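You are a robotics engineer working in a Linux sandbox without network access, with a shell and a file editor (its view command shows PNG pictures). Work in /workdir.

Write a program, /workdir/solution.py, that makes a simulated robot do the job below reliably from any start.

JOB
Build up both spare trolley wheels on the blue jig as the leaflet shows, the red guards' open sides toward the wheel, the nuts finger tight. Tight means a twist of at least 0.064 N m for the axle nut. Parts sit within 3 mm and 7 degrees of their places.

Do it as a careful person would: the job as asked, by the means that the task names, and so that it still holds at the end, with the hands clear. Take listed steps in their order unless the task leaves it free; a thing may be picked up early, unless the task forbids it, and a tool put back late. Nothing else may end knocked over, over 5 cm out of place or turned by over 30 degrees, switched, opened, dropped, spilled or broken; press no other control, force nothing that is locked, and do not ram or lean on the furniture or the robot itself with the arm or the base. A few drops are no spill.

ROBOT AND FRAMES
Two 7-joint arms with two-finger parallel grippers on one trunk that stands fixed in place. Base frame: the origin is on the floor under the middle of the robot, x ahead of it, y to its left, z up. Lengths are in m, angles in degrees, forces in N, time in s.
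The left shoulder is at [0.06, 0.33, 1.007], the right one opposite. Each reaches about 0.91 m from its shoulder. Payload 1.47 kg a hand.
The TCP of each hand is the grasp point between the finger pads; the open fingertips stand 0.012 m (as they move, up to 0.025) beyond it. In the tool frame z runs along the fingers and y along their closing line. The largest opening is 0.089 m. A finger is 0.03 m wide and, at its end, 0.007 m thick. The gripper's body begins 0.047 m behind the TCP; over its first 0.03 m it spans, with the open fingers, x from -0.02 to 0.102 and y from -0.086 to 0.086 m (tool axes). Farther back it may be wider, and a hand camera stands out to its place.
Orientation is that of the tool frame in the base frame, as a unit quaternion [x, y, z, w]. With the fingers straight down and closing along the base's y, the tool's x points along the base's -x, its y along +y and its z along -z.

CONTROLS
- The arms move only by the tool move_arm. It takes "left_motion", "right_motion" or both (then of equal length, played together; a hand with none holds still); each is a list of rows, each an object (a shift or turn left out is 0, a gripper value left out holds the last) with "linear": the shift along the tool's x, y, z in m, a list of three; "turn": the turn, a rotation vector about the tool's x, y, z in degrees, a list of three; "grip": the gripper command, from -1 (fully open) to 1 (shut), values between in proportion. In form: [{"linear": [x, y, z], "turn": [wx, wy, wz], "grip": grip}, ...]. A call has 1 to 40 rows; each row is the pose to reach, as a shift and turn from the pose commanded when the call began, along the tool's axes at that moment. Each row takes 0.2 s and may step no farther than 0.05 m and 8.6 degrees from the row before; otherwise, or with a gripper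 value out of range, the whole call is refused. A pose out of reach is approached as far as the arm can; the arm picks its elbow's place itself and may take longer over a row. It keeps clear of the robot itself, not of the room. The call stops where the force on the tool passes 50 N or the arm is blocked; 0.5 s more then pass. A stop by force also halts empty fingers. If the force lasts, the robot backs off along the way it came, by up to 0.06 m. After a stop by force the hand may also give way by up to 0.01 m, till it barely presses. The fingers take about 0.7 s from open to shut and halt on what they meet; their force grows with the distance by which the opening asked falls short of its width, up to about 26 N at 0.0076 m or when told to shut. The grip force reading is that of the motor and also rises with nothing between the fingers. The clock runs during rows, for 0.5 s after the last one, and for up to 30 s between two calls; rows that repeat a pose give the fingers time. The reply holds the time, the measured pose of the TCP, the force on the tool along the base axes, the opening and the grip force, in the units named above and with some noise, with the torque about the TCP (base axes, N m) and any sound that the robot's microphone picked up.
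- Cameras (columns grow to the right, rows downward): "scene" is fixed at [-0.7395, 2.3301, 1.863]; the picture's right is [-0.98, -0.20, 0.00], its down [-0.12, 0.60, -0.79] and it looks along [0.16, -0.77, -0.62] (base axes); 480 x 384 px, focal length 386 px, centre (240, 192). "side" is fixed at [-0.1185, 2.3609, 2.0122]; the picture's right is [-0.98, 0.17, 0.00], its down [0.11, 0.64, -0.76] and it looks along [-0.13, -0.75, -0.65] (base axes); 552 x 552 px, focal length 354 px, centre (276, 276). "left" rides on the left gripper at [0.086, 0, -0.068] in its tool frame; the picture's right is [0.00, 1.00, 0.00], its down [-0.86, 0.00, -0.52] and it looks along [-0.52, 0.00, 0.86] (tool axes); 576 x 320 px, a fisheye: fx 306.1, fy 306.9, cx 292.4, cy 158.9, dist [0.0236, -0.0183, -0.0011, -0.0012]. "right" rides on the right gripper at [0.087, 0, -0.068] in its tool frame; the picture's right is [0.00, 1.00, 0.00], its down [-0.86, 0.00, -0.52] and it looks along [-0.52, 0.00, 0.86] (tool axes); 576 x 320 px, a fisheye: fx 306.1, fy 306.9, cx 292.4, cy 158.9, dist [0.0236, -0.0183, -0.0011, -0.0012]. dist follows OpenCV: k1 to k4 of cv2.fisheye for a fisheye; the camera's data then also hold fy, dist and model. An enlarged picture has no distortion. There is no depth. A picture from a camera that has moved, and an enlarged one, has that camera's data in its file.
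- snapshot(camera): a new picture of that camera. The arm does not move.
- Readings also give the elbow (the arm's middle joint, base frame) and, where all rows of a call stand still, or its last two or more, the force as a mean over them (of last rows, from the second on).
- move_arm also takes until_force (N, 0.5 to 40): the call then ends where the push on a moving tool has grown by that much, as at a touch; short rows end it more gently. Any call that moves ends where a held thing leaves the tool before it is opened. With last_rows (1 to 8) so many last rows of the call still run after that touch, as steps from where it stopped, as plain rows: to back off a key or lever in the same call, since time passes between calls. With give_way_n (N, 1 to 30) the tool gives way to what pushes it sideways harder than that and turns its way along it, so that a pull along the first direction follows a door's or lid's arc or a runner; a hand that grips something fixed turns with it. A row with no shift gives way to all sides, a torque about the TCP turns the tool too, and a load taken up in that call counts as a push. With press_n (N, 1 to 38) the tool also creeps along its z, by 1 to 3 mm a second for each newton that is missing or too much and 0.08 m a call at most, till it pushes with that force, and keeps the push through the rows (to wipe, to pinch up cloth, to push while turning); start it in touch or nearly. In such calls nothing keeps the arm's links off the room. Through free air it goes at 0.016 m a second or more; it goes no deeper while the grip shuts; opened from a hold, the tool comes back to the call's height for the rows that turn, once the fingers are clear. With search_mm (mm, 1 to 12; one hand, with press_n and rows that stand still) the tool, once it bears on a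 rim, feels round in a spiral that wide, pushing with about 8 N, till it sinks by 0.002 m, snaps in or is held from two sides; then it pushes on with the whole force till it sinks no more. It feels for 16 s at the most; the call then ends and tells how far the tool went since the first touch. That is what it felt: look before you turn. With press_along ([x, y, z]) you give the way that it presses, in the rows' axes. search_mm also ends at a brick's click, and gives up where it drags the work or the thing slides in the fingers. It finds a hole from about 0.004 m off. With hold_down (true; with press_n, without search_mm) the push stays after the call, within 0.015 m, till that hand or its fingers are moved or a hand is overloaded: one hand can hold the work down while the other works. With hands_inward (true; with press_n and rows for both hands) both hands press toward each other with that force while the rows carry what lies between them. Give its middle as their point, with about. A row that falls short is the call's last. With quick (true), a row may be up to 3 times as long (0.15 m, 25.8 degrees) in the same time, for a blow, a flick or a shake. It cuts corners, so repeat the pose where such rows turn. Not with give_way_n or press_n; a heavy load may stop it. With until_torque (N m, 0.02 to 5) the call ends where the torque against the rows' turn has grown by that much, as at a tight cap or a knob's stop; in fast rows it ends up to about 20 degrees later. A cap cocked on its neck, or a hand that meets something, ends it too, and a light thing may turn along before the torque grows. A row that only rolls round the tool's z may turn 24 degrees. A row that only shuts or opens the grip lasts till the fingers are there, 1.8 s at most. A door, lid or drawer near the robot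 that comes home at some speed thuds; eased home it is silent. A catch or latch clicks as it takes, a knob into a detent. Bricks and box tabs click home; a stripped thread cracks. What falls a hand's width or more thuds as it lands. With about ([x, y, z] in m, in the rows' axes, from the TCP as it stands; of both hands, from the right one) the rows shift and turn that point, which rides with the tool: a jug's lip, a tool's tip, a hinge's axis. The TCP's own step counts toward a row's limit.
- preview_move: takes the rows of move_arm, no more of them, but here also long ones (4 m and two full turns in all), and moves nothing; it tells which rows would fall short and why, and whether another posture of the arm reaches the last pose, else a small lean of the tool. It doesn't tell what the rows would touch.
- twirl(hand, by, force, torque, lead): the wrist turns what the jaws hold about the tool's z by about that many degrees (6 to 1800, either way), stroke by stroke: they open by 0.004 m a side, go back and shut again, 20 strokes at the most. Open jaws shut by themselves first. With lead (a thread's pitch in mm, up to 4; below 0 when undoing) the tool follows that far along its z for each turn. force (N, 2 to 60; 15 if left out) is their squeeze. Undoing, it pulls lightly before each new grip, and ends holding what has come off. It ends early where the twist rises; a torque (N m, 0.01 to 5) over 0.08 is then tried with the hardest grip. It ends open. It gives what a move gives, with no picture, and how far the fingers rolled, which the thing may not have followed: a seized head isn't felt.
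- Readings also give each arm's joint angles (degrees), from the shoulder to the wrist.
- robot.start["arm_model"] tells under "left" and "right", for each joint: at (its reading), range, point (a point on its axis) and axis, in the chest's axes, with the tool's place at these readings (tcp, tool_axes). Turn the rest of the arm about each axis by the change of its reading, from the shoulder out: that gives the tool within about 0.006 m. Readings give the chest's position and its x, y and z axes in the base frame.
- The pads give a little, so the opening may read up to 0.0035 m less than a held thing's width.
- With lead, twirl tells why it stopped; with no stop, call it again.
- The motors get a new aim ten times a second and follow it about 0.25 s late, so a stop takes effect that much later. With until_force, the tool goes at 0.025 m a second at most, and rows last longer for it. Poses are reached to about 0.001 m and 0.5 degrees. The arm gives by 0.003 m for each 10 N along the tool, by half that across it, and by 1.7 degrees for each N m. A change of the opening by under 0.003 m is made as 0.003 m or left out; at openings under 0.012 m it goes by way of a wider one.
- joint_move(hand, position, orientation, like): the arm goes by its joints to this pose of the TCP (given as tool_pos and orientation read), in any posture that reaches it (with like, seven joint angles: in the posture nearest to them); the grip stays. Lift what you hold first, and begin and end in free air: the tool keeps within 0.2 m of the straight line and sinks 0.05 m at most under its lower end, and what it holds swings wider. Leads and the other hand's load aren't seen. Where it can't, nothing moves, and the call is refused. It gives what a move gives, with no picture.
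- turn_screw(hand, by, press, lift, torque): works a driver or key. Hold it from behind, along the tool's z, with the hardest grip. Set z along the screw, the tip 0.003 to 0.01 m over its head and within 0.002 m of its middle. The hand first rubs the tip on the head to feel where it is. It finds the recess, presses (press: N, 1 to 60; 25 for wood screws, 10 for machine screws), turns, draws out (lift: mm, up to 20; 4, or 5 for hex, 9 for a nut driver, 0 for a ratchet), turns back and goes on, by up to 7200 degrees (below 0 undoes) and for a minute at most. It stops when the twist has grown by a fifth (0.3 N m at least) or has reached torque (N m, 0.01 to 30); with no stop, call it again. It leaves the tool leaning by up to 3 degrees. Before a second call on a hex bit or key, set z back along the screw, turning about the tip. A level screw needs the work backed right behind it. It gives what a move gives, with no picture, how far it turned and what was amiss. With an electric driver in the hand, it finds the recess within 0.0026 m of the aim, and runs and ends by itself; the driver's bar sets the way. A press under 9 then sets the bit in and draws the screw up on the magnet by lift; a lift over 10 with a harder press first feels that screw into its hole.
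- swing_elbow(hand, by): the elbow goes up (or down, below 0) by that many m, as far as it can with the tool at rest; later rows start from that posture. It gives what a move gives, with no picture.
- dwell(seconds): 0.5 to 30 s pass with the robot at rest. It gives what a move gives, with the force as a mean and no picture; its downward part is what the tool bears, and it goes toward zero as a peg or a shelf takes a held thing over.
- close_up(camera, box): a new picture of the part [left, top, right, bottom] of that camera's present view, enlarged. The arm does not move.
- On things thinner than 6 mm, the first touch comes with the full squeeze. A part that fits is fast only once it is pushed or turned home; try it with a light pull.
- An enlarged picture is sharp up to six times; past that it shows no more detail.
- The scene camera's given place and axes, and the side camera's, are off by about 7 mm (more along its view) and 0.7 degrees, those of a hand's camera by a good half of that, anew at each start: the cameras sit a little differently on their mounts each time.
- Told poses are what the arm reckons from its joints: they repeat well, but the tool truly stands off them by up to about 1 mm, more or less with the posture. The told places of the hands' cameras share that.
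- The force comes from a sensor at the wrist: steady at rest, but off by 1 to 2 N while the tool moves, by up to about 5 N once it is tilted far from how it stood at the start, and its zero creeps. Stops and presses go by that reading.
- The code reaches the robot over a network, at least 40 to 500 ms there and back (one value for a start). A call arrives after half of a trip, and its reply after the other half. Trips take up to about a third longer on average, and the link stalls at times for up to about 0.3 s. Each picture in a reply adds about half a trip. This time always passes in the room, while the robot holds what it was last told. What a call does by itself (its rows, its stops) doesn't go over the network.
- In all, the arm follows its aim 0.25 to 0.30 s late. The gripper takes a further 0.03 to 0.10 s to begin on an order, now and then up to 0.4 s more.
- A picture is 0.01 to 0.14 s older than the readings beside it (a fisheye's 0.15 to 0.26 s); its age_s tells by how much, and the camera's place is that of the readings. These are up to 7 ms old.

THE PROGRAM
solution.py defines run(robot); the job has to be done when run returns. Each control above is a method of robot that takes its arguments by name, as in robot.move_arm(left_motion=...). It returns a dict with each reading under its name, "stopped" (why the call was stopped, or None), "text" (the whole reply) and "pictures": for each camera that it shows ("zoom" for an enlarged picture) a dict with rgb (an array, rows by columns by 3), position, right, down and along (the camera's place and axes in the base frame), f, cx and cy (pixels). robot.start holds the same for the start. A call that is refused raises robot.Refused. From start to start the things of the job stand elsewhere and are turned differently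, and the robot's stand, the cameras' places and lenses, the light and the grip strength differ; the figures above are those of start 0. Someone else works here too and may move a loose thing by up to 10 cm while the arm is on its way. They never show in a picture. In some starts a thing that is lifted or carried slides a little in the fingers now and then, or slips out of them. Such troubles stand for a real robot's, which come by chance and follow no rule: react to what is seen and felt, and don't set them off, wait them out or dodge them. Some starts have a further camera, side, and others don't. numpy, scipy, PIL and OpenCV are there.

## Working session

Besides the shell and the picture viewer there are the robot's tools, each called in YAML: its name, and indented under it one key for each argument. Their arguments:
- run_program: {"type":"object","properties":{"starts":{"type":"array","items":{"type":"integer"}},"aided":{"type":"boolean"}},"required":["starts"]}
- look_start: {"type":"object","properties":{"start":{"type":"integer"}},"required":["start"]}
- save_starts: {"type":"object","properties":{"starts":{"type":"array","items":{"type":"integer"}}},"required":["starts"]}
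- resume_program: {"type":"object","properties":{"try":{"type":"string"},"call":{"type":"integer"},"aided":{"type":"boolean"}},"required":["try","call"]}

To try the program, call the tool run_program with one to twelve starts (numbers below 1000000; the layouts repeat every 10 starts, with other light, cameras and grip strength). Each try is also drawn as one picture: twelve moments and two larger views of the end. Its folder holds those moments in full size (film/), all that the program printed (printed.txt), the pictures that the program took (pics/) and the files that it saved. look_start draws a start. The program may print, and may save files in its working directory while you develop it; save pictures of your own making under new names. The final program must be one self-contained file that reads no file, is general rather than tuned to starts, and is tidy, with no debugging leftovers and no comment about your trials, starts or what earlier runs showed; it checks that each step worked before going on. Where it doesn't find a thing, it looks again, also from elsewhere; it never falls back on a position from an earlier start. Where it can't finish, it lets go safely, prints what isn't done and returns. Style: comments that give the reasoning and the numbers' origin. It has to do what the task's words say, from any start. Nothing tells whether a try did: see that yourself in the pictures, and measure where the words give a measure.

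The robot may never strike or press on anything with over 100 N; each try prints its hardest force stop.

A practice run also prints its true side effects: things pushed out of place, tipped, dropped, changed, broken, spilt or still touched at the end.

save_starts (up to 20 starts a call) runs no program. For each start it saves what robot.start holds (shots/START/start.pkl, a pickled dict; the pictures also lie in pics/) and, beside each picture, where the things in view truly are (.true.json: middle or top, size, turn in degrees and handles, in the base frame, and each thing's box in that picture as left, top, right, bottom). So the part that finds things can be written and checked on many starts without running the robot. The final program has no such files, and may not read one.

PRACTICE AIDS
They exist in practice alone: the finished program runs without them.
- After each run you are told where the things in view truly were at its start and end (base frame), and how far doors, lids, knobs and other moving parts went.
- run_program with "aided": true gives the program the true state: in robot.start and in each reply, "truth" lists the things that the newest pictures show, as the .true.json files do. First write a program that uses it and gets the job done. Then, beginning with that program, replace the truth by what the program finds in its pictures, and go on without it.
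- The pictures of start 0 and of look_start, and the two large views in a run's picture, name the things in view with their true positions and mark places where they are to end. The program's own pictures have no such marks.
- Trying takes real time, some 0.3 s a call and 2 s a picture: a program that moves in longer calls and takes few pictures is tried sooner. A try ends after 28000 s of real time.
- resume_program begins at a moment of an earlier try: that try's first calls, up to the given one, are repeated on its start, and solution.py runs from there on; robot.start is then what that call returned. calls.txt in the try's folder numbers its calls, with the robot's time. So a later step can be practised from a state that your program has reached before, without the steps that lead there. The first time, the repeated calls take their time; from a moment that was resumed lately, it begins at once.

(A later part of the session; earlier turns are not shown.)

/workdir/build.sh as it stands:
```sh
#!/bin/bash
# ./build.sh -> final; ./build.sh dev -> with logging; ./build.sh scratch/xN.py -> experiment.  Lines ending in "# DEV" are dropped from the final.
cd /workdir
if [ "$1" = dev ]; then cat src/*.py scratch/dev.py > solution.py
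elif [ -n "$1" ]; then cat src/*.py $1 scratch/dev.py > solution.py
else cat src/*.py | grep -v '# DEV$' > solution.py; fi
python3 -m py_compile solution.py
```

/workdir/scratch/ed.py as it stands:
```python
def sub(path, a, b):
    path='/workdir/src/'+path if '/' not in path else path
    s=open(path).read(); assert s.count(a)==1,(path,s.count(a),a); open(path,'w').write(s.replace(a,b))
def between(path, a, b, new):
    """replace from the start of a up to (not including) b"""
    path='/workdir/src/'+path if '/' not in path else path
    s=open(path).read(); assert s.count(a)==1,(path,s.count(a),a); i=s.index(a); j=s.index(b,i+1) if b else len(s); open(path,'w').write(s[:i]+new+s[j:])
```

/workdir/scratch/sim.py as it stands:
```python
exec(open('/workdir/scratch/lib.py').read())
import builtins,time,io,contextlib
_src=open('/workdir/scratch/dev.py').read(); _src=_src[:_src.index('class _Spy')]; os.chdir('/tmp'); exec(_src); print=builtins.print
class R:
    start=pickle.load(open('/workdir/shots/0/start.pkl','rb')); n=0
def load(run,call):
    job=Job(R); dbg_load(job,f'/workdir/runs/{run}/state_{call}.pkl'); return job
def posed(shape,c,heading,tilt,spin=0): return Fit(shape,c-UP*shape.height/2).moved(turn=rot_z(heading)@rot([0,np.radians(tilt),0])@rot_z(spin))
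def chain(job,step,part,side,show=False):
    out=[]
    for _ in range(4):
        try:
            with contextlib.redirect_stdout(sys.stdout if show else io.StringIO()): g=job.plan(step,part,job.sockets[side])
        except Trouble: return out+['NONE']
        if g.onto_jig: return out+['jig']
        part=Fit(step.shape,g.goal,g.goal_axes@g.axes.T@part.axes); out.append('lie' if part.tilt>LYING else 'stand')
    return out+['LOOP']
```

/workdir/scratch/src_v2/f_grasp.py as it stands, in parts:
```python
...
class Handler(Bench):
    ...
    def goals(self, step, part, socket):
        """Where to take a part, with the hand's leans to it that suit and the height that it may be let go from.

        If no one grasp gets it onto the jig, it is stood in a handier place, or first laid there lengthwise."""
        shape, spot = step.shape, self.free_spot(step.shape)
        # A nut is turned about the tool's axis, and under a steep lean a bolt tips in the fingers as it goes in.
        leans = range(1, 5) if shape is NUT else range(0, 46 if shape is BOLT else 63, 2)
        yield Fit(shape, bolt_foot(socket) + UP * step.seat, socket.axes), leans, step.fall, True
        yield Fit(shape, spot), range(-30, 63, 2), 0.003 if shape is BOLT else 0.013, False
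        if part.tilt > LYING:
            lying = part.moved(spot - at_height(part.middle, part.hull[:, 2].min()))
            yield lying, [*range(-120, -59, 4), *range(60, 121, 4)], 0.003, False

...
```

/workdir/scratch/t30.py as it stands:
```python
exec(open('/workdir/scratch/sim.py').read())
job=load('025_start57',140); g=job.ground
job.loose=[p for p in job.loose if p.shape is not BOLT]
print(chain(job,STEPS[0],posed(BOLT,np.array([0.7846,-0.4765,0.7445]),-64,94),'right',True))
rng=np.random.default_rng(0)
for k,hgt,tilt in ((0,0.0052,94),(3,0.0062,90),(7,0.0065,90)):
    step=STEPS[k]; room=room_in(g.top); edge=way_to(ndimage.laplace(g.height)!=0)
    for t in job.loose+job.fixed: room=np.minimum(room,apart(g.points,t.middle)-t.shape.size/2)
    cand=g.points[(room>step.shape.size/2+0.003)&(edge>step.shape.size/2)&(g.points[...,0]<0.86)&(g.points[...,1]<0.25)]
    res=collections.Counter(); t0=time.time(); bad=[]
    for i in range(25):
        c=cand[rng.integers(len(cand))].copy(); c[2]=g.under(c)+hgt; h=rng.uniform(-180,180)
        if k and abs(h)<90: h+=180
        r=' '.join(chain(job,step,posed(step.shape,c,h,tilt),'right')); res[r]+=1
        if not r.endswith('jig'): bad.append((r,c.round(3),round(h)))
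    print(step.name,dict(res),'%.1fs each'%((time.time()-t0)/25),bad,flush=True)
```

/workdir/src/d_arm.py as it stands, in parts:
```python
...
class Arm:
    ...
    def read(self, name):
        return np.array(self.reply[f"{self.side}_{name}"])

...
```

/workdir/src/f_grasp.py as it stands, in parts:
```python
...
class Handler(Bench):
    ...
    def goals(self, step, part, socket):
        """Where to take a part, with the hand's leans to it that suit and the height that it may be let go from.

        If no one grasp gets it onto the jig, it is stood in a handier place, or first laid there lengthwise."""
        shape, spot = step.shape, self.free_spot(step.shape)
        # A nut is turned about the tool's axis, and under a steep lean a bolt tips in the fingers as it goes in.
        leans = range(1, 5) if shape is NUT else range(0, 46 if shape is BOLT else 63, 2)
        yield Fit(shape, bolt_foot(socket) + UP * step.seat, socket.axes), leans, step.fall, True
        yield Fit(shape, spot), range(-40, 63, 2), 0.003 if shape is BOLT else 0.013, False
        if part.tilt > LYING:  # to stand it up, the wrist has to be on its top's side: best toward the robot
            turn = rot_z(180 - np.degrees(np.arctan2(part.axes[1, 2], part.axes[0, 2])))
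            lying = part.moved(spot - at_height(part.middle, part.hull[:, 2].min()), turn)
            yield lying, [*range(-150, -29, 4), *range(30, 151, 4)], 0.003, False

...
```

```bash
cd /workdir; python3 - <<'E'
exec(open('scratch/ed.py').read())
sub('f_grasp.py',"[*range(-120, -59, 4), *range(60, 121, 4)]","[*range(-150, -29, 4), *range(30, 151, 4)]")
E
timeout 550 python3 scratch/t30.py 2>&1 | tail -4
```

```text
['lie', 'stand', 'jig']
bolt {'NONE': 3, 'stand jig': 16, 'lie stand jig': 6} 0.8s each [('NONE', array([0.828, 0.17 , 0.745]), -83), ('NONE', array([ 0.83 , -0.074,  0.745]), 83), ('NONE', array([0.818, 0.194, 0.745]), 67)]
spacer {'stand jig': 12, 'NONE': 3, 'jig': 7, 'lie stand jig': 3} 0.8s each [('NONE', array([ 0.702, -0.364,  0.756]), 206), ('NONE', array([ 0.73 , -0.344,  0.756]), 141), ('NONE', array([0.83 , 0.106, 0.746]), -97)]
nut {'lie stand jig': 7, 'NONE': 8, 'stand jig': 10} 0.5s each [('NONE', array([0.652, 0.05 , 0.747]), 178), ('NONE', array([0.844, 0.232, 0.747]), 93), ('NONE', array([0.644, 0.222, 0.757]), 191), ('NONE', array([0.84 , 0.07 , 0.747]), 262), ('NONE', array([0.81 , 0.026, 0.747]), -96), ('NONE', array([0.802, 0.086, 0.747]), 96), ('NONE', array([0.704, 0.072, 0.747]), 155), ('NONE', array([ 0.69 , -0.372,  0.757]), 259)]
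```

```bash
cd /workdir; cp -r src scratch/src_v3; ./build.sh dev
```

```text
(no output)
```

run_program:
  starts: [60,61,62,63,64,65,66,67,68,69,76,77]
  aided: true

```text
start 60: the program ran to its end; ended at 1279 s after 594 calls; force stops 0; side effects: none; picture: runs/026_start60/film.png
truly, at the start (base frame, m): axle bolt middle [0.605, -0.129, 0.761], turned -22.0 degrees; thread guard middle [0.595, 0.256, 0.762], turned 13.0 degrees; thread guard middle [0.679, 0.276, 0.756], turned 13.0 degrees; ball bearing middle [0.628, -0.225, 0.761], turned 10.0 degrees; ball bearing middle [0.637, -0.28, 0.761], turned 10.0 degrees; brass spacer middle [0.685, -0.215, 0.763], turned 10.0 degrees; spare wheel middle [0.81, 0.03, 0.752], turned -119.0 degrees; axle bolt middle [0.562, -0.358, 0.761], turned -72.0 degrees; thread guard middle [0.615, 0.172, 0.762], turned 13.0 degrees; thread guard middle [0.699, 0.192, 0.756], turned 13.0 degrees; ball bearing middle [0.647, -0.335, 0.761], turned 10.0 degrees; ball bearing middle [0.657, -0.39, 0.761], turned 10.0 degrees; brass spacer middle [0.695, -0.27, 0.763], turned 10.0 degrees; spare wheel middle [0.904, 0.173, 0.752], turned -93.0 degrees; axle nut middle [0.704, -0.325, 0.761], turned 10.0 degrees; axle nut middle [0.714, -0.38, 0.761], turned 10.0 degrees
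truly, at the end (base frame, m): axle bolt middle [0.556, -0.05, 0.761], turned -99.0 degrees; thread guard middle [0.685, -0.1, 0.769], turned -12.0 degrees; thread guard middle [0.556, -0.049, 0.771], turned -93.0 degrees; ball bearing middle [0.556, -0.049, 0.752], turned -100.0 degrees; ball bearing middle [0.685, -0.1, 0.788], turned 29.0 degrees; brass spacer middle [0.685, -0.1, 0.78], turned 21.0 degrees; spare wheel middle [0.556, -0.049, 0.76], turned 110.0 degrees; axle bolt middle [0.685, -0.1, 0.781], turned -30.0 degrees; thread guard middle [0.556, -0.05, 0.75], turned -104.0 degrees; thread guard middle [0.685, -0.1, 0.79], turned -12.0 degrees; ball bearing middle [0.556, -0.049, 0.769], turned -70.0 degrees; ball bearing middle [0.685, -0.1, 0.771], turned 35.0 degrees; brass spacer middle [0.556, -0.049, 0.76], turned -100.0 degrees; spare wheel middle [0.685, -0.1, 0.78], turned -128.0 degrees; axle nut middle [0.704, -0.325, 0.761], turned 10.0 degrees; axle nut middle [0.558, -0.12, 0.743], turned 53.0 degrees
RES trouble wheel right its place on the jig can't be seen 306
RES press wheel -0.5 [-0.5  0.   4.1]
RES press upper bearing -2.4 [0.2 0.5 1. ]
RES trouble upper bearing left it is not in its place 363
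RES trouble nut left it does not meet the bolt 458
RES trouble nut left it is not as it was seen 467
RES trouble nut left its place on the jig can't be seen 484
RES trouble nut left it is not as it was seen 493
RES trouble nut left its place on the jig can't be seen 510
RES trouble nut left it is not as it was seen 519
RES trouble nut left its place on the jig can't be seen 536
RES trouble nut left its place on the jig can't be seen 553
RES trouble nut left its place on the jig can't be seen 570
RES trouble nut left its place on the jig can't be seen 587
Not done: left nut, right nut.  At the first: it does not meet the bolt; it is not as it was seen; its place on the jig can't be seen.

start 61: the program ran to its end; ended at 1756 s after 602 calls; force stops 0; side effects: none; picture: runs/026_start61/film.png
truly, at the start (base frame, m): axle bolt middle [0.526, -0.061, 0.761], turned 122.0 degrees; thread guard middle [0.596, 0.305, 0.762], turned -10.0 degrees; thread guard middle [0.681, 0.29, 0.756], turned -10.0 degrees; ball bearing middle [0.607, -0.237, 0.761], turned -6.0 degrees; ball bearing middle [0.601, -0.293, 0.761], turned -6.0 degrees; brass spacer middle [0.665, -0.243, 0.763], turned -6.0 degrees; spare wheel middle [0.815, 0.028, 0.752], turned -178.0 degrees; axle bolt middle [0.808, -0.148, 0.761], turned 57.0 degrees; thread guard middle [0.581, 0.221, 0.762], turned -10.0 degrees; thread guard middle [0.665, 0.205, 0.756], turned -10.0 degrees; ball bearing middle [0.595, -0.348, 0.761], turned -6.0 degrees; ball bearing middle [0.589, -0.404, 0.761], turned -6.0 degrees; brass spacer middle [0.659, -0.299, 0.763], turned -6.0 degrees; spare wheel middle [0.862, 0.208, 0.752], turned 61.0 degrees; axle nut middle [0.652,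 -0.355, 0.761], turned -6.0 degrees; axle nut middle [0.646, -0.41, 0.761], turned -6.0 degrees
truly, at the end (base frame, m): axle bolt middle [0.685, 0.03, 0.781], turned 146.0 degrees; thread guard middle [0.685, -0.1, 0.769], turned -44.0 degrees; thread guard middle [0.685, 0.03, 0.79], turned 96.0 degrees; ball bearing middle [0.685, 0.03, 0.771], turned 8.0 degrees; ball bearing middle [0.685, -0.1, 0.788], turned 60.0 degrees; brass spacer middle [0.685, 0.03, 0.78], turned 2.0 degrees; spare wheel middle [0.685, 0.03, 0.78], turned 168.0 degrees; axle bolt middle [0.685, -0.1, 0.781], turned 86.0 degrees; thread guard middle [0.685, 0.03, 0.769], turned -34.0 degrees; thread guard middle [0.685, -0.1, 0.79], turned -34.0 degrees; ball bearing middle [0.685, 0.03, 0.788], turned 4.0 degrees; ball bearing middle [0.685, -0.1, 0.771], turned 23.0 degrees; brass spacer middle [0.685, -0.1, 0.78], turned -5.0 degrees; spare wheel middle [0.685, -0.1, 0.78], turned 31.0 degrees; axle nut middle [0.685, 0.03, 0.799], turned 176.0 degrees; axle nut middle [0.685, -0.1, 0.799], turned 46.0 degrees
RES trouble spacer left it is not in its place 250
RES trouble wheel right it is not as it was seen 315
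RES press wheel -0.2 [-2.2 -0.5  4.1]
RES trouble upper bearing right it slipped out of the fingers 389
RES press upper bearing -0.3 [-2.2 -0.5  4. ]
RES trouble nut right it slipped out of the fingers 540
Done: both wheels are built up and their nuts are tight.

start 62: the program ran to its end; ended at 1852 s after 713 calls; force stops 0; side effects: none; picture: runs/026_start62/film.png
truly, at the start (base frame, m): axle bolt middle [0.572, -0.383, 0.761], turned 110.0 degrees; thread guard middle [0.615, 0.279, 0.762], turned -29.0 degrees; thread guard middle [0.69, 0.237, 0.756], turned -29.0 degrees; ball bearing middle [0.648, -0.203, 0.761], turned -7.0 degrees; ball bearing middle [0.641, -0.259, 0.761], turned -7.0 degrees; brass spacer middle [0.705, -0.21, 0.763], turned -7.0 degrees; spare wheel middle [0.831, -0.054, 0.752], turned 171.0 degrees; axle bolt middle [0.699, -0.436, 0.761], turned 153.0 degrees; thread guard middle [0.573, 0.204, 0.762], turned -29.0 degrees; thread guard middle [0.649, 0.162, 0.756], turned -29.0 degrees; ball bearing middle [0.635, -0.314, 0.761], turned -7.0 degrees; ball bearing middle [0.628, -0.37, 0.761], turned -7.0 degrees; brass spacer middle [0.699, -0.266, 0.763], turned -7.0 degrees; spare wheel middle [0.915, 0.18, 0.752], turned -32.0 degrees; axle nut middle [0.692, -0.321, 0.761], turned -7.0 degrees; axle nut middle [0.686, -0.377, 0.761], turned -7.0 degrees
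truly, at the end (base frame, m): axle bolt middle [0.685, 0.03, 0.781], turned 147.0 degrees; thread guard middle [0.685, 0.03, 0.769], turned -46.0 degrees; thread guard middle [0.685, 0.03, 0.79], turned -106.0 degrees; ball bearing middle [0.685, 0.03, 0.771], turned 12.0 degrees; ball bearing middle [0.685, -0.1, 0.788], turned -10.0 degrees; brass spacer middle [0.685, -0.1, 0.78], turned -14.0 degrees; spare wheel middle [0.685, 0.03, 0.78], turned 176.0 degrees; axle bolt middle [0.685, -0.1, 0.781], turned -154.0 degrees; thread guard middle [0.685, -0.1, 0.769], turned -59.0 degrees; thread guard middle [0.685, -0.1, 0.79], turned -10.0 degrees; ball bearing middle [0.685, -0.1, 0.771], turned 4.0 degrees; ball bearing middle [0.685, 0.03, 0.788], turned 30.0 degrees; brass spacer middle [0.685, 0.03, 0.78], turned 10.0 degrees; spare wheel middle [0.685, -0.1, 0.78], turned -61.0 degrees; axle nut middle [0.685, -0.1, 0.799], turned 173.0 degrees; axle nut middle [0.685, 0.03, 0.799], turned -178.0 degrees
RES search
RES trouble spacer left it is not in its place 253
RES press upper guard -1.9 [-0.8  0.1  2.9]
RES trouble upper guard left it is not in its place 406
RES press upper guard -1.5 [-1.1  0.   2.8]
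RES trouble upper guard left there is no way to take it 428
RES press upper guard -1.8 [-0.4  0.2  2.8]
RES trouble upper guard left there is no way to take it 450
RES press upper guard -1.7 [-0.8  0.1  2.5]
RES trouble upper guard left there is no way to take it 472
RES press upper guard -1.8 [-0.8  0.2  2.9]
RES trouble upper guard left there is no way to take it 494
RES press upper guard -1.6 [-1.2 -0.1  2.9]
RES trouble upper guard left there is no way to take it 516
RES press upper guard -1.6 [-0.7 -0.1  3. ]
RES trouble upper guard left there is no way to take it 538
RES press upper guard -1.6 [-0.9  0.   2.7]
RES trouble upper guard left there is no way to take it 560
RES press upper guard -1.8 [-0.7  0.2  2. ]
RES trouble upper guard left there is no way to take it 582
Done: both wheels are built up and their nuts are tight.

start 63: the program ran to its end; ended at 1562 s after 518 calls; force stops 0; side effects: none; picture: runs/026_start63/film.png
truly, at the start (base frame, m): axle bolt middle [0.565, -0.097, 0.761], turned 19.0 degrees; thread guard middle [0.59, 0.315, 0.762], turned -7.0 degrees; thread guard middle [0.676, 0.305, 0.756], turned -7.0 degrees; ball bearing middle [0.658, -0.202, 0.761], turned -6.0 degrees; ball bearing middle [0.652, -0.257, 0.761], turned -6.0 degrees; brass spacer middle [0.715, -0.208, 0.763], turned -6.0 degrees; spare wheel middle [0.817, -0.018, 0.752], turned 46.0 degrees; axle bolt middle [0.564, -0.165, 0.761], turned -10.0 degrees; thread guard middle [0.58, 0.23, 0.762], turned -7.0 degrees; thread guard middle [0.665, 0.22, 0.756], turned -7.0 degrees; ball bearing middle [0.645, -0.313, 0.761], turned -6.0 degrees; ball bearing middle [0.639, -0.369, 0.761], turned -6.0 degrees; brass spacer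 middle [0.709, -0.264, 0.763], turned -6.0 degrees; spare wheel middle [0.883, 0.285, 0.752], turned 156.0 degrees; axle nut middle [0.703, -0.319, 0.761], turned -6.0 degrees; axle nut middle [0.697, -0.375, 0.761], turned -6.0 degrees
truly, at the end (base frame, m): axle bolt middle [0.685, 0.03, 0.781], turned 26.0 degrees; thread guard middle [0.685, -0.1, 0.769], turned -50.0 degrees; thread guard middle [0.685, 0.03, 0.79], turned -75.0 degrees; ball bearing middle [0.685, -0.1, 0.771], turned -2.0 degrees; ball bearing middle [0.685, 0.03, 0.788], turned -35.0 degrees; brass spacer middle [0.685, -0.1, 0.78], turned -16.0 degrees; spare wheel middle [0.685, 0.03, 0.78], turned 49.0 degrees; axle bolt middle [0.685, -0.1, 0.781], turned -34.0 degrees; thread guard middle [0.685, 0.03, 0.769], turned -29.0 degrees; thread guard middle [0.685, -0.1, 0.79], turned -101.0 degrees; ball bearing middle [0.685, -0.1, 0.788], turned -43.0 degrees; ball bearing middle [0.685, 0.03, 0.771], turned 22.0 degrees; brass spacer middle [0.685, 0.03, 0.78], turned -9.0 degrees; spare wheel middle [0.685, -0.1, 0.78], turned 120.0 degrees; axle nut middle [0.685, -0.1, 0.799], turned 173.0 degrees; axle nut middle [0.685, 0.03, 0.799], turned 176.0 degrees
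RES search
RES trouble wheel right it is not as it was seen 302
RES press upper bearing -0.1 [-0.7 -1.8  3.6]
RES press upper bearing -0.2 [-1.3 -2.1  3.8]
RES press upper guard -0.2 [-0.2 -1.9  2.9]
Done: both wheels are built up and their nuts are tight.

start 64: the program ran to its end; ended at 1377 s after 495 calls; force stops 0; side effects: none; picture: runs/026_start64/film.png
truly, at the start (base frame, m): axle bolt middle [0.769, -0.276, 0.761], turned -74.0 degrees; thread guard middle [0.604, 0.176, 0.762], turned -14.0 degrees; thread guard middle [0.687, 0.155, 0.756], turned -14.0 degrees; ball bearing middle [0.54, -0.324, 0.761], turned 0.0 degrees; ball bearing middle [0.54, -0.38, 0.761], turned 0.0 degrees; brass spacer middle [0.598, -0.324, 0.763], turned 0.0 degrees; spare wheel middle [0.82, -0.086, 0.752], turned -150.0 degrees; axle bolt middle [0.82, -0.535, 0.761], turned -104.0 degrees; thread guard middle [0.583, 0.092, 0.762], turned -14.0 degrees; thread guard middle [0.666, 0.072, 0.756], turned -14.0 degrees; ball bearing middle [0.54, -0.436, 0.761], turned 0.0 degrees; ball bearing middle [0.54, -0.492, 0.761], turned 0.0 degrees; brass spacer middle [0.598, -0.38, 0.763], turned 0.0 degrees; spare wheel middle [0.868, 0.131, 0.752], turned 100.0 degrees; axle nut middle [0.598, -0.436, 0.761], turned 0.0 degrees; axle nut middle [0.598, -0.492, 0.761], turned 0.0 degrees
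truly, at the end (base frame, m): axle bolt middle [0.685, -0.07, 0.781], turned -34.0 degrees; thread guard middle [0.685, -0.07, 0.769], turned -38.0 degrees; thread guard middle [0.685, -0.2, 0.79], turned -137.0 degrees; ball bearing middle [0.685, -0.2, 0.771], turned 7.0 degrees; ball bearing middle [0.685, -0.07, 0.788], turned -76.0 degrees; brass spacer middle [0.685, -0.07, 0.78], turned -37.0 degrees; spare wheel middle [0.685, -0.07, 0.78], turned -155.0 degrees; axle bolt middle [0.685, -0.2, 0.781], turned -94.0 degrees; thread guard middle [0.685, -0.07, 0.79], turned -180.0 degrees; brass spacer middle [0.685, -0.2, 0.78], turned 3.0 degrees; spare wheel middle [0.685, -0.2, 0.78], turned 68.0 degrees; axle nut middle [0.685, -0.2, 0.799], turned -140.0 degrees; axle nut middle [0.685, -0.07, 0.799], turned -129.0 degrees; axle parts board middle [0.598, -0.408, 0.751], turned -90.0 degrees; pink box left front ear middle [0.564, 0.426, 0.741], turned to -0.0 degrees (shut 90.0, open 0.0); pink box inner wall middle [0.675, 0.372, 0.741], turned to 0.0 degrees (shut 90.0, open 0.0)
truly, parts that move: pink box left front ear turns from 90 (shut) to 0 (open) degrees: -0 at the start, -0 to -0 on the way, -0 at the end; pink box inner wall turns from 90 (shut) to 0 (open) degrees: 0 at the start, 0 to 0 on the way, 0 at the end
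Done: both wheels are built up and their nuts are tight.

start 65: the program ran to its end; ended at 49 s after 31 calls; force stops 0; side effects: none; picture: runs/026_start65/film.png
truly, at the start (base frame, m): axle bolt middle [0.558, -0.333, 0.761], turned -95.0 degrees; thread guard middle [0.582, 0.177, 0.762], turned -7.0 degrees; thread guard middle [0.667, 0.167, 0.756], turned -7.0 degrees; ball bearing middle [0.633, -0.321, 0.761], turned 4.0 degrees; ball bearing middle [0.636, -0.376, 0.761], turned 4.0 degrees; brass spacer middle [0.69, -0.317, 0.763], turned 4.0 degrees; spare wheel middle [0.545, -0.077, 0.752], turned -83.0 degrees; axle bolt middle [0.552, -0.462, 0.761], turned -105.0 degrees; thread guard middle [0.571, 0.092, 0.762], turned -7.0 degrees; thread guard middle [0.657, 0.081, 0.756], turned -7.0 degrees; ball bearing middle [0.64, -0.432, 0.761], turned 4.0 degrees; ball bearing middle [0.643, -0.488, 0.761], turned 4.0 degrees; brass spacer middle [0.694, -0.373, 0.763], turned 4.0 degrees; spare wheel middle [0.815, -0.032, 0.752], turned 98.0 degrees; axle nut middle [0.697, -0.429, 0.761], turned 4.0 degrees; axle nut middle [0.701, -0.485, 0.761], turned 4.0 degrees
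truly, at the end (base frame, m): axle bolt middle [0.558, -0.333, 0.761], turned -95.0 degrees; thread guard middle [0.582, 0.177, 0.762], turned -7.0 degrees; thread guard middle [0.667, 0.167, 0.756], turned -7.0 degrees; ball bearing middle [0.633, -0.321, 0.761], turned 4.0 degrees; ball bearing middle [0.636, -0.376, 0.761], turned 4.0 degrees; brass spacer middle [0.69, -0.317, 0.763], turned 4.0 degrees; spare wheel middle [0.545, -0.077, 0.752], turned -83.0 degrees; axle bolt middle [0.552, -0.462, 0.761], turned -105.0 degrees; thread guard middle [0.571, 0.092, 0.762], turned -7.0 degrees; thread guard middle [0.657, 0.081, 0.756], turned -7.0 degrees; ball bearing middle [0.64, -0.432, 0.761], turned 4.0 degrees; ball bearing middle [0.643, -0.488, 0.761], turned 4.0 degrees; brass spacer middle [0.694, -0.373, 0.763], turned 4.0 degrees; spare wheel middle [0.815, -0.032, 0.752], turned 98.0 degrees; axle nut middle [0.697, -0.429, 0.761], turned 4.0 degrees; axle nut middle [0.701, -0.485, 0.761], turned 4.0 degrees
Not done: left bolt, right bolt, left lower guard, right lower guard, left lower bearing, right lower bearing, left spacer, right spacer, left wheel, right wheel, left upper bearing, right upper bearing, left upper guard, right upper guard, left nut, right nut.  At the first: the left camera could not be calibrated.

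start 66: the program ran to its end; ended at 825 s after 379 calls; force stops 0; side effects: none; picture: runs/026_start66/film.png
truly, at the start (base frame, m): axle bolt middle [0.531, -0.38, 0.761], turned 62.0 degrees; thread guard middle [0.596, 0.281, 0.762], turned 14.0 degrees; thread guard middle [0.679, 0.302, 0.756], turned 14.0 degrees; ball bearing middle [0.584, -0.215, 0.761], turned 5.0 degrees; ball bearing middle [0.589, -0.27, 0.761], turned 5.0 degrees; brass spacer middle [0.642, -0.209, 0.763], turned 5.0 degrees; spare wheel middle [0.821, 0.035, 0.752], turned 59.0 degrees; axle bolt middle [0.867, -0.301, 0.761], turned 145.0 degrees; thread guard middle [0.617, 0.198, 0.762], turned 14.0 degrees; thread guard middle [0.7, 0.219, 0.756], turned 14.0 degrees; ball bearing middle [0.594, -0.326, 0.761], turned 5.0 degrees; ball bearing middle [0.599, -0.382, 0.761], turned 5.0 degrees; brass spacer middle [0.647, -0.265, 0.763], turned 5.0 degrees; spare wheel middle [0.889, 0.195, 0.752], turned 18.0 degrees; axle nut middle [0.652, -0.321, 0.761], turned 5.0 degrees; axle nut middle [0.657, -0.377, 0.761], turned 5.0 degrees
truly, at the end (base frame, m): axle bolt middle [0.686, 0.025, 0.781], turned 149.0 degrees; thread guard middle [0.596, 0.281, 0.762], turned 14.0 degrees; thread guard middle [0.679, 0.302, 0.756], turned 14.0 degrees; ball bearing middle [0.584, -0.215, 0.761], turned 5.0 degrees; ball bearing middle [0.589, -0.27, 0.761], turned 5.0 degrees; brass spacer middle [0.642, -0.209, 0.763], turned 5.0 degrees; spare wheel middle [0.821, 0.035, 0.752], turned 59.0 degrees; axle bolt middle [0.867, -0.301, 0.761], turned 145.0 degrees; thread guard middle [0.617, 0.198, 0.762], turned 14.0 degrees; thread guard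 middle [0.7, 0.219, 0.756], turned 14.0 degrees; ball bearing middle [0.594, -0.326, 0.761], turned 5.0 degrees; ball bearing middle [0.599, -0.382, 0.761], turned 5.0 degrees; brass spacer middle [0.647, -0.265, 0.763], turned 5.0 degrees; spare wheel middle [0.889, 0.195, 0.752], turned 18.0 degrees; axle nut middle [0.652, -0.321, 0.761], turned 5.0 degrees; axle nut middle [0.657, -0.377, 0.761], turned 5.0 degrees
RES trouble bolt left it is not as it was seen 107
RES tuck 2 184
RES search
RES trouble bolt left its place on the jig can't be seen 210
RES trouble bolt left it is not as it was seen 219
RES trouble bolt left it is not in its place 261
RES search
RES trouble bolt left the arm fell short 288
RES trouble bolt left it is not as it was seen 298
RES trouble bolt left it is not in its place 324
RES trouble bolt left it is not in its place 350
RES trouble bolt left it is not in its place 376
Not done: left bolt, right bolt, left lower guard, right lower guard, left lower bearing, right lower bearing, left spacer, right spacer, left wheel, right wheel, left upper bearing, right upper bearing, left upper guard, right upper guard, left nut, right nut.  At the first: it is not as it was seen; its place on the jig can't be seen; it is not in its place; the arm fell short.

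start 67: the program ran to its end; ended at 694 s after 272 calls; force stops 0; side effects: none; picture: runs/026_start67/film.png
truly, at the start (base frame, m): 
truly, at the end (base frame, m): 
RES search
RES trouble bolt right there is no way to take it 131
RES trouble bolt right there is no way to take it 140
RES tuck 1 152
RES tuck 1 155
RES tuck 3 188
RES tuck 1 191
RES LEANT 192 ['the right forearm leant on something, up to 5 N']
RES LEANT 194 ['the right forearm leant on something, up to 5 N']
RES tuck 3 202
RES LEANT 203 ['the right forearm leant on something, up to 19 N', 'stops so far: 1', 'stopped in row 8 (right hand): the arm was blocked; the commanded pose is now the measured one']
RES trouble bolt right the right arm met something 203
RES trouble bolt right there is no way to take it 215
RES tuck 2 228
RES tuck 1 231
RES tuck 2 263
RES tuck 1 266
RES LEANT 267 ['the right forearm leant on something, up to 15 N', 'stops so far: 2', 'stopped in row 6 (right hand): the arm was blocked; the commanded pose is now the measured one']
RES trouble bolt right the right arm met something 267
RES LEANT 268 ['the right forearm leant on something, up to 27 N', 'stops so far: 3', 'stopped in row 2 (right hand): the arm was blocked; the commanded pose is now the measured one']
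Not done: right bolt, left lower guard, right lower guard, left lower bearing, right lower bearing, left spacer, right spacer, left wheel, right wheel, left upper bearing, right upper bearing, left upper guard, right upper guard, left nut, right nut.  At the first: the right arm met something.
RES LEANT 269 ['the right forearm leant on something, up to 14 N', 'stops so far: 3']
RES tuck 1 270

start 68: the program ran to its end; ended at 1555 s after 662 calls; force stops 0; side effects: none; picture: runs/026_start68/film.png
truly, at the start (base frame, m): axle bolt middle [0.567, -0.157, 0.761], turned 65.0 degrees; thread guard middle [0.562, 0.288, 0.762], turned -2.0 degrees; thread guard middle [0.648, 0.286, 0.756], turned -2.0 degrees; ball bearing middle [0.673, -0.208, 0.761], turned -1.0 degrees; ball bearing middle [0.672, -0.264, 0.761], turned -1.0 degrees; brass spacer middle [0.731, -0.209, 0.763], turned -1.0 degrees; spare wheel middle [0.874, 0.154, 0.752], turned -124.0 degrees; axle bolt middle [0.553, -0.088, 0.761], turned -7.0 degrees; thread guard middle [0.56, 0.202, 0.762], turned -2.0 degrees; thread guard middle [0.646, 0.2, 0.756], turned -2.0 degrees; ball bearing middle [0.671, -0.32, 0.761], turned -1.0 degrees; ball bearing middle [0.671, -0.376, 0.761], turned -1.0 degrees; brass spacer middle [0.73, -0.265, 0.763], turned -1.0 degrees; spare wheel middle [0.908, 0.29, 0.752], turned 172.0 degrees; axle nut middle [0.729, -0.321, 0.761], turned -1.0 degrees; axle nut middle [0.729, -0.377, 0.761], turned -1.0 degrees
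truly, at the end (base frame, m): axle bolt middle [0.685, 0.03, 0.781], turned 90.0 degrees; thread guard middle [0.685, -0.101, 0.769], turned -30.0 degrees; thread guard middle [0.648, 0.286, 0.756], turned -2.0 degrees; ball bearing middle [0.685, 0.03, 0.771], turned 15.0 degrees; ball bearing middle [0.672, -0.264, 0.761], turned -1.0 degrees; brass spacer middle [0.685, 0.03, 0.79], turned 18.0 degrees; spare wheel middle [0.874, 0.154, 0.752], turned -124.0 degrees; axle bolt middle [0.685, -0.1, 0.781], turned -30.0 degrees; thread guard middle [0.685, 0.03, 0.769], turned -12.0 degrees; thread guard middle [0.646, 0.2, 0.756], turned -2.0 degrees; ball bearing middle [0.671, -0.32, 0.761], turned -1.0 degrees; ball bearing middle [0.685, -0.1, 0.771], turned 27.0 degrees; brass spacer middle [0.685, 0.03, 0.78], turned 18.0 degrees; spare wheel middle [0.908, 0.29, 0.752], turned 172.0 degrees; axle nut middle [0.729, -0.321, 0.761], turned -1.0 degrees; axle nut middle [0.729, -0.377, 0.761], turned -1.0 degrees
RES trouble spacer left it is not in its place 252
RES trouble spacer left it is not in its place 389
RES trouble spacer left it is not in its place 428
RES trouble spacer left it is not in its place 461
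RES trouble spacer left it is not in its place 494
RES trouble spacer left it is not in its place 527
RES trouble spacer left it is not in its place 560
RES trouble spacer left it is not in its place 593
RES trouble spacer left it is not in its place 626
RES trouble spacer left it is not in its place 659
Not done: left spacer, right spacer, left wheel, right wheel, left upper bearing, right upper bearing, left upper guard, right upper guard, left nut, right nut.  At the first: it is not in its place.

start 69: the program ran to its end; ended at 1353 s after 506 calls; force stops 0; side effects: none; picture: runs/026_start69/film.png
truly, at the start (base frame, m): axle bolt middle [0.593, -0.227, 0.761], turned -105.0 degrees; thread guard middle [0.585, 0.176, 0.762], turned 16.0 degrees; thread guard middle [0.668, 0.2, 0.756], turned 16.0 degrees; ball bearing middle [0.612, -0.353, 0.761], turned 0.0 degrees; ball bearing middle [0.613, -0.409, 0.761], turned 0.0 degrees; brass spacer middle [0.67, -0.353, 0.763], turned 0.0 degrees; spare wheel middle [0.849, -0.001, 0.752], turned -95.0 degrees; axle bolt middle [0.703, -0.515, 0.771], turned 45.0 degrees; thread guard middle [0.609, 0.094, 0.762], turned 16.0 degrees; thread guard middle [0.692, 0.118, 0.756], turned 16.0 degrees; ball bearing middle [0.613, -0.465, 0.761], turned 0.0 degrees; ball bearing middle [0.614, -0.521, 0.761], turned 0.0 degrees; brass spacer middle [0.671, -0.409, 0.763], turned 0.0 degrees; spare wheel middle [0.896, 0.143, 0.752], turned 34.0 degrees; axle nut middle [0.671, -0.465, 0.761], turned 0.0 degrees; axle nut middle [0.672, -0.521, 0.761], turned 0.0 degrees
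truly, at the end (base frame, m): axle bolt middle [0.685, -0.07, 0.781], turned -94.0 degrees; thread guard middle [0.685, -0.2, 0.769], turned -24.0 degrees; thread guard middle [0.685, -0.07, 0.79], turned 131.0 degrees; ball bearing middle [0.685, -0.2, 0.771], turned -3.0 degrees; ball bearing middle [0.685, -0.07, 0.788], turned 6.0 degrees; brass spacer middle [0.685, -0.07, 0.78], turned 5.0 degrees; spare wheel middle [0.685, -0.07, 0.78], turned -109.0 degrees; axle bolt middle [0.685, -0.2, 0.781], turned 86.0 degrees; thread guard middle [0.685, -0.07, 0.769], turned -7.0 degrees; thread guard middle [0.685, -0.2, 0.79], turned 93.0 degrees; brass spacer middle [0.685, -0.2, 0.78], turned -1.0 degrees; spare wheel middle [0.685, -0.2, 0.78], turned -4.0 degrees; axle nut middle [0.685, -0.2, 0.799], turned -142.0 degrees; axle nut middle [0.685, -0.07, 0.799], turned -131.0 degrees; pink box left front ear middle [0.564, 0.426, 0.741], turned to -0.0 degrees (shut 90.0, open 0.0); pink box inner wall middle [0.675, 0.372, 0.741], turned to 0.0 degrees (shut 90.0, open 0.0)
truly, parts that move: pink box left front ear turns from 90 (shut) to 0 (open) degrees: -0 at the start, -0 to -0 on the way, -0 at the end; pink box inner wall turns from 90 (shut) to 0 (open) degrees: 0 at the start, 0 to 0 on the way, 0 at the end
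RES press upper bearing 0.1 [-2.  -0.2  6.3]
RES press upper bearing -0.1 [-2.5 -0.4  6. ]
Done: both wheels are built up and their nuts are tight.

start 76: the program ran to its end; ended at 506 s after 208 calls; force stops 0; side effects: none; picture: runs/026_start76/film.png
truly, at the start (base frame, m): axle bolt middle [0.531, -0.38, 0.761], turned 62.0 degrees; thread guard middle [0.596, 0.281, 0.762], turned 14.0 degrees; thread guard middle [0.679, 0.302, 0.756], turned 14.0 degrees; ball bearing middle [0.584, -0.215, 0.761], turned 5.0 degrees; ball bearing middle [0.589, -0.27, 0.761], turned 5.0 degrees; brass spacer middle [0.642, -0.209, 0.763], turned 5.0 degrees; spare wheel middle [0.821, 0.035, 0.752], turned 59.0 degrees; axle bolt middle [0.867, -0.301, 0.761], turned 145.0 degrees; thread guard middle [0.617, 0.198, 0.762], turned 14.0 degrees; thread guard middle [0.7, 0.219, 0.756], turned 14.0 degrees; ball bearing middle [0.594, -0.326, 0.761], turned 5.0 degrees; ball bearing middle [0.599, -0.382, 0.761], turned 5.0 degrees; brass spacer middle [0.647, -0.265, 0.763], turned 5.0 degrees; spare wheel middle [0.889, 0.195, 0.752], turned 18.0 degrees; axle nut middle [0.652, -0.321, 0.761], turned 5.0 degrees; axle nut middle [0.657, -0.377, 0.761], turned 5.0 degrees
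truly, at the end (base frame, m): axle bolt middle [0.531, -0.38, 0.761], turned 62.0 degrees; thread guard middle [0.596, 0.281, 0.762], turned 14.0 degrees; thread guard middle [0.679, 0.302, 0.756], turned 14.0 degrees; ball bearing middle [0.584, -0.215, 0.761], turned 5.0 degrees; ball bearing middle [0.589, -0.27, 0.761], turned 5.0 degrees; brass spacer middle [0.642, -0.209, 0.763], turned 5.0 degrees; spare wheel middle [0.821, 0.035, 0.752], turned 59.0 degrees; axle bolt middle [0.758, 0.076, 0.761], turned 147.0 degrees; thread guard middle [0.617, 0.198, 0.762], turned 14.0 degrees; thread guard middle [0.7, 0.219, 0.756], turned 14.0 degrees; ball bearing middle [0.594, -0.326, 0.761], turned 5.0 degrees; ball bearing middle [0.599, -0.382, 0.761], turned 5.0 degrees; brass spacer middle [0.647, -0.265, 0.763], turned 5.0 degrees; spare wheel middle [0.889, 0.195, 0.752], turned 18.0 degrees; axle nut middle [0.652, -0.321, 0.761], turned 5.0 degrees; axle nut middle [0.657, -0.377, 0.761], turned 5.0 degrees
RES trouble bolt left it is not as it was seen 107
Not done: left bolt, right bolt, left lower guard, right lower guard, left lower bearing, right lower bearing, left spacer, right spacer, left wheel, right wheel, left upper bearing, right upper bearing, left upper guard, right upper guard, left nut, right nut.  At the first: row 1 steps farther than a row can; nothing moved.
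RES tuck 1 205

start 77: the program ran to its end; ended at 51 s after 25 calls; force stops 0; side effects: none; picture: runs/026_start77/film.png
truly, at the start (base frame, m): 
truly, at the end (base frame, m): 
Not done: left bolt, right bolt, left lower guard, right lower guard, left lower bearing, right lower bearing, left spacer, right spacer, left wheel, right wheel, left upper bearing, right upper bearing, left upper guard, right upper guard, left nut, right nut.  At the first: the left camera could not be calibrated.
```

```bash
cd /workdir
for s in 65 77; do echo == $s; cut -c1-220 runs/026_start$s/log.txt | grep -v truth | tail -42; done
```

```text
== 65
#1 t4 joint_move left  [0.5599, 0.3302, 1.0204] F [0.3, -0.5, 0.0] op 0.089 g 0.0 J [-10   4  11 103  -1  72   0] E0.334 
#2 t8 joint_move right  [0.5602, -0.3302, 1.0205] F [-0.1, 0.1, 0.0] op 0.089 g 0.1 J [ 20   5 -21 103   2  73  -2] E-0.323 
#3 t11 move_arm right  [0.5974, -0.0091, 1.0087] F [-0.5, 0.6, -0.1] op 0.089 g 0.0 J [38 18 -6 91 -9 57 38] E-0.245 
   fit find SOCKET [688.75 -71.36 750.75] yaw 27.6 tilt 0.0 sup 0.63 
#11 t22 move_arm right  [0.7518, -0.0098, 0.9965] F [-0.6, 1.1, 0.2] op 0.089 g 0.1 J [ 35  41 -11  65 -10  47  33] E-0.206 
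   fit find SOCKET [820.03 -33.3  737.18] yaw 29.7 tilt 0.0 sup 0.53 
#14 t28 move_arm right  [0.5599, -0.3297, 1.0206] F [-0.2, 0.5, -0.2] op 0.089 g 0.1 J [ 14   4 -14 103   1  72  -1] E-0.326 
#15 t29 joint_move right  [0.5601, -0.33, 1.0206] F [-0.1, 0.1, -0.2] op 0.089 g 0.1 J [ 14   4 -14 103   1  72  -1] E-0.325 
#16 t33 move_arm left  [0.7196, 0.0831, 0.9255] F [0.2, -0.4, -0.5] op 0.089 g 0.0 J [ 18  65  12  24 -12  92   5] E0.231 left hand out of reach, approached as far as the arm can: row 11 (row 11: the arm is stretched; sh
   fit cal SOCKET [821.37 -39.86 719.18] yaw 29.7 tilt 0.0 sup 0.00 d001
#18 t35 move_arm left  [0.7198, 0.0806, 0.9218] F [0.4, -0.2, -0.5] op 0.089 g 0.0 J [18 62 10 29 -9 89  5] E0.234 left hand out of reach, approached as far as the arm can: row 1 (row 1: the arm is stretched; short by 0.
   fit cal SOCKET [821.38 -39.81 719.18] yaw 29.7 tilt 0.0 sup 0.00 d002
#20 t37 move_arm left  [0.7215, 0.079, 0.9172] F [0.3, -0.6, -0.3] op 0.089 g 0.0 J [19 66  8 24 -8 91  4] E0.229 left hand out of reach, approached as far as the arm can: row 1 (row 1: the arm is stretched; short by 0.0
   fit cal SOCKET [821.3  -39.79 719.18] yaw 29.7 tilt 0.0 sup 0.00 d003
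#22 t38 move_arm left  [0.7208, 0.0774, 0.9147] F [0.0, -0.3, -0.3] op 0.089 g 0.1 J [19 65  9 25 -8 90  4] E0.229 left hand out of reach, approached as far as the arm can: row 1 (row 1: the arm is stretched; short by 0.
   fit cal SOCKET [821.36 -39.68 719.18] yaw 29.7 tilt 0.0 sup 0.00 d004
#24 t40 move_arm left  [0.7211, 0.0763, 0.9117] F [0.5, -0.2, -0.3] op 0.089 g 0.2 J [19 64  8 27 -8 89  5] E0.230 left hand out of reach, approached as far as the arm can: row 1 (row 1: the arm is stretched; short by 0.
   fit cal SOCKET [821.29 -39.82 719.18] yaw 29.7 tilt 0.0 sup 0.00 d005
#26 t41 move_arm left  [0.7221, 0.0741, 0.9093] F [0.5, -0.1, -0.7] op 0.089 g 0.0 J [20 64  6 27 -6 88  7] E0.229 left hand out of reach, approached as far as the arm can: row 1 (row 1: the arm is stretched; short by 0.
   fit cal SOCKET [821.19 -39.95 719.18] yaw 29.7 tilt 0.0 sup 0.00 d006
#28 t43 move_arm left  [0.7229, 0.0699, 0.9015] F [0.4, -0.7, -0.5] op 0.089 g 0.1 J [21 69  5 19 -5 91 15] E0.223 left hand out of reach, approached as far as the arm can: row 2 (row 2: the arm is stretched; short by 0.
   fit cal SOCKET [816.86 -49.86 730.53] yaw 29.7 tilt 0.0 sup 0.41 d007
Not done: left bolt, right bolt, left lower guard, right lower guard, left lower bearing, right lower bearing, left spacer, right spacer, left wheel, right wheel, left upper bearing, right upper bearing, left upper guard
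#30 t47 move_arm left  [0.5602, 0.3299, 1.0204] F [0.5, -0.1, -0.5] op 0.089 g 0.0 J [  6   4  -6 103   0  72   0] E0.328 
#31 t48 joint_move left  [0.5601, 0.3298, 1.02] F [0.2, 0.0, -0.2] op 0.089 g 0.0 J [-20   4  21 103  -2  72   1] E0.337 
== 77
#1 t4 joint_move left  [0.5602, 0.3302, 1.0204] F [-0.3, 0.0, 0.0] op 0.0889 g 0.1 J [-16   4  16 103  -1  73   1] E0.336 
#2 t8 joint_move right  [0.5601, -0.3303, 1.0201] F [-0.5, 0.3, -0.1] op 0.0889 g 0.0 J [ 22   4 -23 103   2  72  -1] E-0.323 
#3 t11 move_arm right  [0.5972, -0.0091, 1.0086] F [-0.1, 0.5, -0.2] op 0.0889 g 0.1 J [40 19 -8 91 -8 57 37] E-0.243 
   fit find SOCKET [561.14  22.03 736.36] yaw 12.6 tilt 0.0 sup 0.47 
   fit find SOCKET [686.04 -12.65 755.03] yaw 30.3 tilt 0.0 sup 0.60 
#7 t18 move_arm right  [0.5603, -0.33, 1.0198] F [-0.3, 0.0, -0.2] op 0.0889 g 0.0 J [ 18   4 -19 103   2  72  -1] E-0.324 
#8 t19 joint_move right  [0.5602, -0.3301, 1.0198] F [-0.3, 0.1, 0.2] op 0.0889 g 0.0 J [ 18   4 -19 103   2  72  -1] E-0.324 
#9 t22 move_arm left  [0.5268, 0.0433, 0.8862] F [0.1, 0.1, 0.2] op 0.0889 g 0.1 J [  2  23  33 105 -15  57  10] E0.295 
   fit cal SOCKET [557.41  15.11 733.08] yaw 10.1 tilt 0.0 sup 0.45 d001
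#11 t26 move_arm left  [0.5103, 0.0434, 0.7981] F [0.1, 0.1, 0.2] op 0.0889 g 0.2 J [  5  29  29 112 -20  44  14] E0.288 
   fit cal SOCKET [560.52  15.73 730.46] yaw 10.5 tilt 0.0 sup 0.21 d002
#13 t28 move_arm left  [0.5463, 0.0633, 0.7933] F [-0.1, 0.2, 0.2] op 0.0889 g 0.0 J [  4  32  28 107 -20  46  11] E0.293 
   fit cal SOCKET [551.14  13.96 728.17] yaw 8.4 tilt 0.0 sup 0.19 d003
#15 t31 move_arm left  [0.5098, 0.0036, 0.7928] F [-0.2, 0.0, 0.2] op 0.0889 g 0.2 J [ 10  33  28 107 -21  46  18] E0.269 
   fit cal SOCKET [560.14  25.12 728.58] yaw 18.7 tilt 0.0 sup 0.18 d004
#17 t35 move_arm left  [0.5316, 0.0306, 0.7933] F [-0.2, 0.2, 0.0] op 0.0889 g 0.1 J [ 15  31  20 106 -14  44  60] E0.264 
   fit cal SOCKET [559.16   6.74 742.88] yaw 13.7 tilt 0.0 sup 0.40 d005
#19 t39 move_arm left  [0.5441, 0.0226, 0.8032] F [-0.4, 0.2, -0.1] op 0.0889 g 0.1 J [ 24  31   9 103  -7  46 105] E0.242 
   fit cal SOCKET [572.18  10.84 744.41] yaw 7.3 tilt 0.0 sup 0.45 d006
#21 t42 move_arm left  [0.5426, 0.027, 0.8049] F [0.0, 0.2, -0.1] op 0.0889 g 0.0 J [ 33  30  -1 104   0  46 150] E0.226 
   fit cal SOCKET [569.17  13.28 747.33] yaw 6.9 tilt 0.0 sup 0.36 d007
Not done: left bolt, right bolt, left lower guard, right lower guard, left lower bearing, right lower bearing, left spacer, right spacer, left wheel, right wheel, left upper bearing, right upper bearing, left upper guard
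#23 t45 move_arm left  [0.543, 0.0264, 0.8996] F [0.2, 0.2, -0.3] op 0.0889 g 0.0 J [ 33  23  -1  99   0  59 150] E0.243 
#24 t49 move_arm left  [0.5592, 0.3305, 1.0209] F [-0.2, 0.1, -0.2] op 0.0889 g 0.0 J [  5   4  -5 103   0  73   0] E0.328 
#25 t51 joint_move left  [0.5602, 0.3295, 1.02] F [-0.2, 0.3, 0.4] op 0.0889 g 0.1 J [-15   4  16 103  -2  73   1] E0.335 
```

```bash
cd /workdir; cat scratch/lib.py | head -60; cat scratch/mont2.py; ls runs/026_start77/ | head -30; ls runs/026_start77/pics | head -30
```

```text
import glob,os,pickle,sys
_d=os.path.dirname(os.path.abspath(__file__))
for _f in sorted(glob.glob(_d+'/../src/*.py')): exec(compile(open(_f).read(),_f,'exec'))
np.set_printoptions(suppress=True,linewidth=170)
def told(c):
    u,_,vt=np.linalg.svd(np.array([c['right'],c['down'],c['along']],float).T); return np.array(c['position'],float),u@vt
def mkview(c,X=np.zeros(6),blind=()):
    C,R=told(c); return View(c,C+R@X[:3],R@rot(X[3:6]),blind)
def overlay(v,shape,f,col=(0,255,0),im=None,gap=5):
    im=v.rgb.copy() if im is None else im
    p,n=outline(v,shape,f.place,f.axes,gap)
    for u,w in np.rint(v.project(p@f.axes.T+f.place)).astype(int): im[w,u]=col
    return im
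def crop(v,im,P,h=150):
    u,w=np.rint(v.project(P)).astype(int); im=np.pad(im,((h,h),(h,h),(0,0))); u=np.clip(u,0,im.shape[1]-2*h);w=np.clip(w,0,im.shape[0]-2*h); return im[w:w+2*h,u:u+2*h]
def sheet(ims,cols,name='a.png',scale=1):
    ims=list(ims)
    while len(ims)%cols: ims.append(np.zeros_like(ims[0]))
    a=np.vstack([np.hstack(ims[i:i+cols]) for i in range(0,len(ims),cols)])
    if scale!=1: a=cv2.resize(a,None,fx=scale,fy=scale,interpolation=cv2.INTER_AREA if scale<1 else cv2.INTER_CUBIC)
    cv2.imwrite(os.path.join(_d,name),a[:,:,::-1])
import json,re
def loadpic(f):
    d=json.load(open(f[:-4]+'.json')); d['rgb']=cv2.imread(f)[:,:,::-1].copy(); return d
def zooms(run): return sorted(glob.glob(_d+f'/../runs/{run}/pics/*zoom.png'))
import sys,cv2,numpy as np,glob,os
out,cols,sz=sys.argv[1],int(sys.argv[2]),int(sys.argv[3]); fs=sys.argv[4:]
ims=[]
for f in fs:
    a=cv2.imread(f); s=sz/max(a.shape[:2]); a=cv2.resize(a,None,fx=s,fy=s,interpolation=cv2.INTER_AREA)
    cv2.putText(a,os.path.basename(f)[:-4][:28],(4,14),0,0.45,(0,255,255),1); ims.append(a)
H=max(i.shape[0] for i in ims)
ims=[cv2.copyMakeBorder(i,0,H-i.shape[0],0,sz-i.shape[1],0) for i in ims]
while len(ims)%cols: ims.append(np.zeros_like(ims[0]))
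cv2.imwrite(out,np.vstack([np.hstack(ims[i:i+cols]) for i in range(0,len(ims),cols)]))
calls.txt
d001_cal.jpg
d002_cal.jpg
d003_cal.jpg
d004_cal.jpg
d005_cal.jpg
d006_cal.jpg
d007_cal.jpg
film
film.png
log.txt
pics
printed.txt
solution.py
000_left.json
000_left.png
000_right.json
000_right.png
000_scene.json
000_scene.png
000_side.json
000_side.png
005_right.json
005_right.png
006_zoom.json
006_zoom.png
007_zoom.json
007_zoom.png
013_zoom.json
013_zoom.png
016_zoom.json
016_zoom.png
018_zoom.json
018_zoom.png
021_zoom.json
021_zoom.png
023_zoom.json
023_zoom.png
026_zoom.json
026_zoom.png
028_zoom.json
028_zoom.png
```

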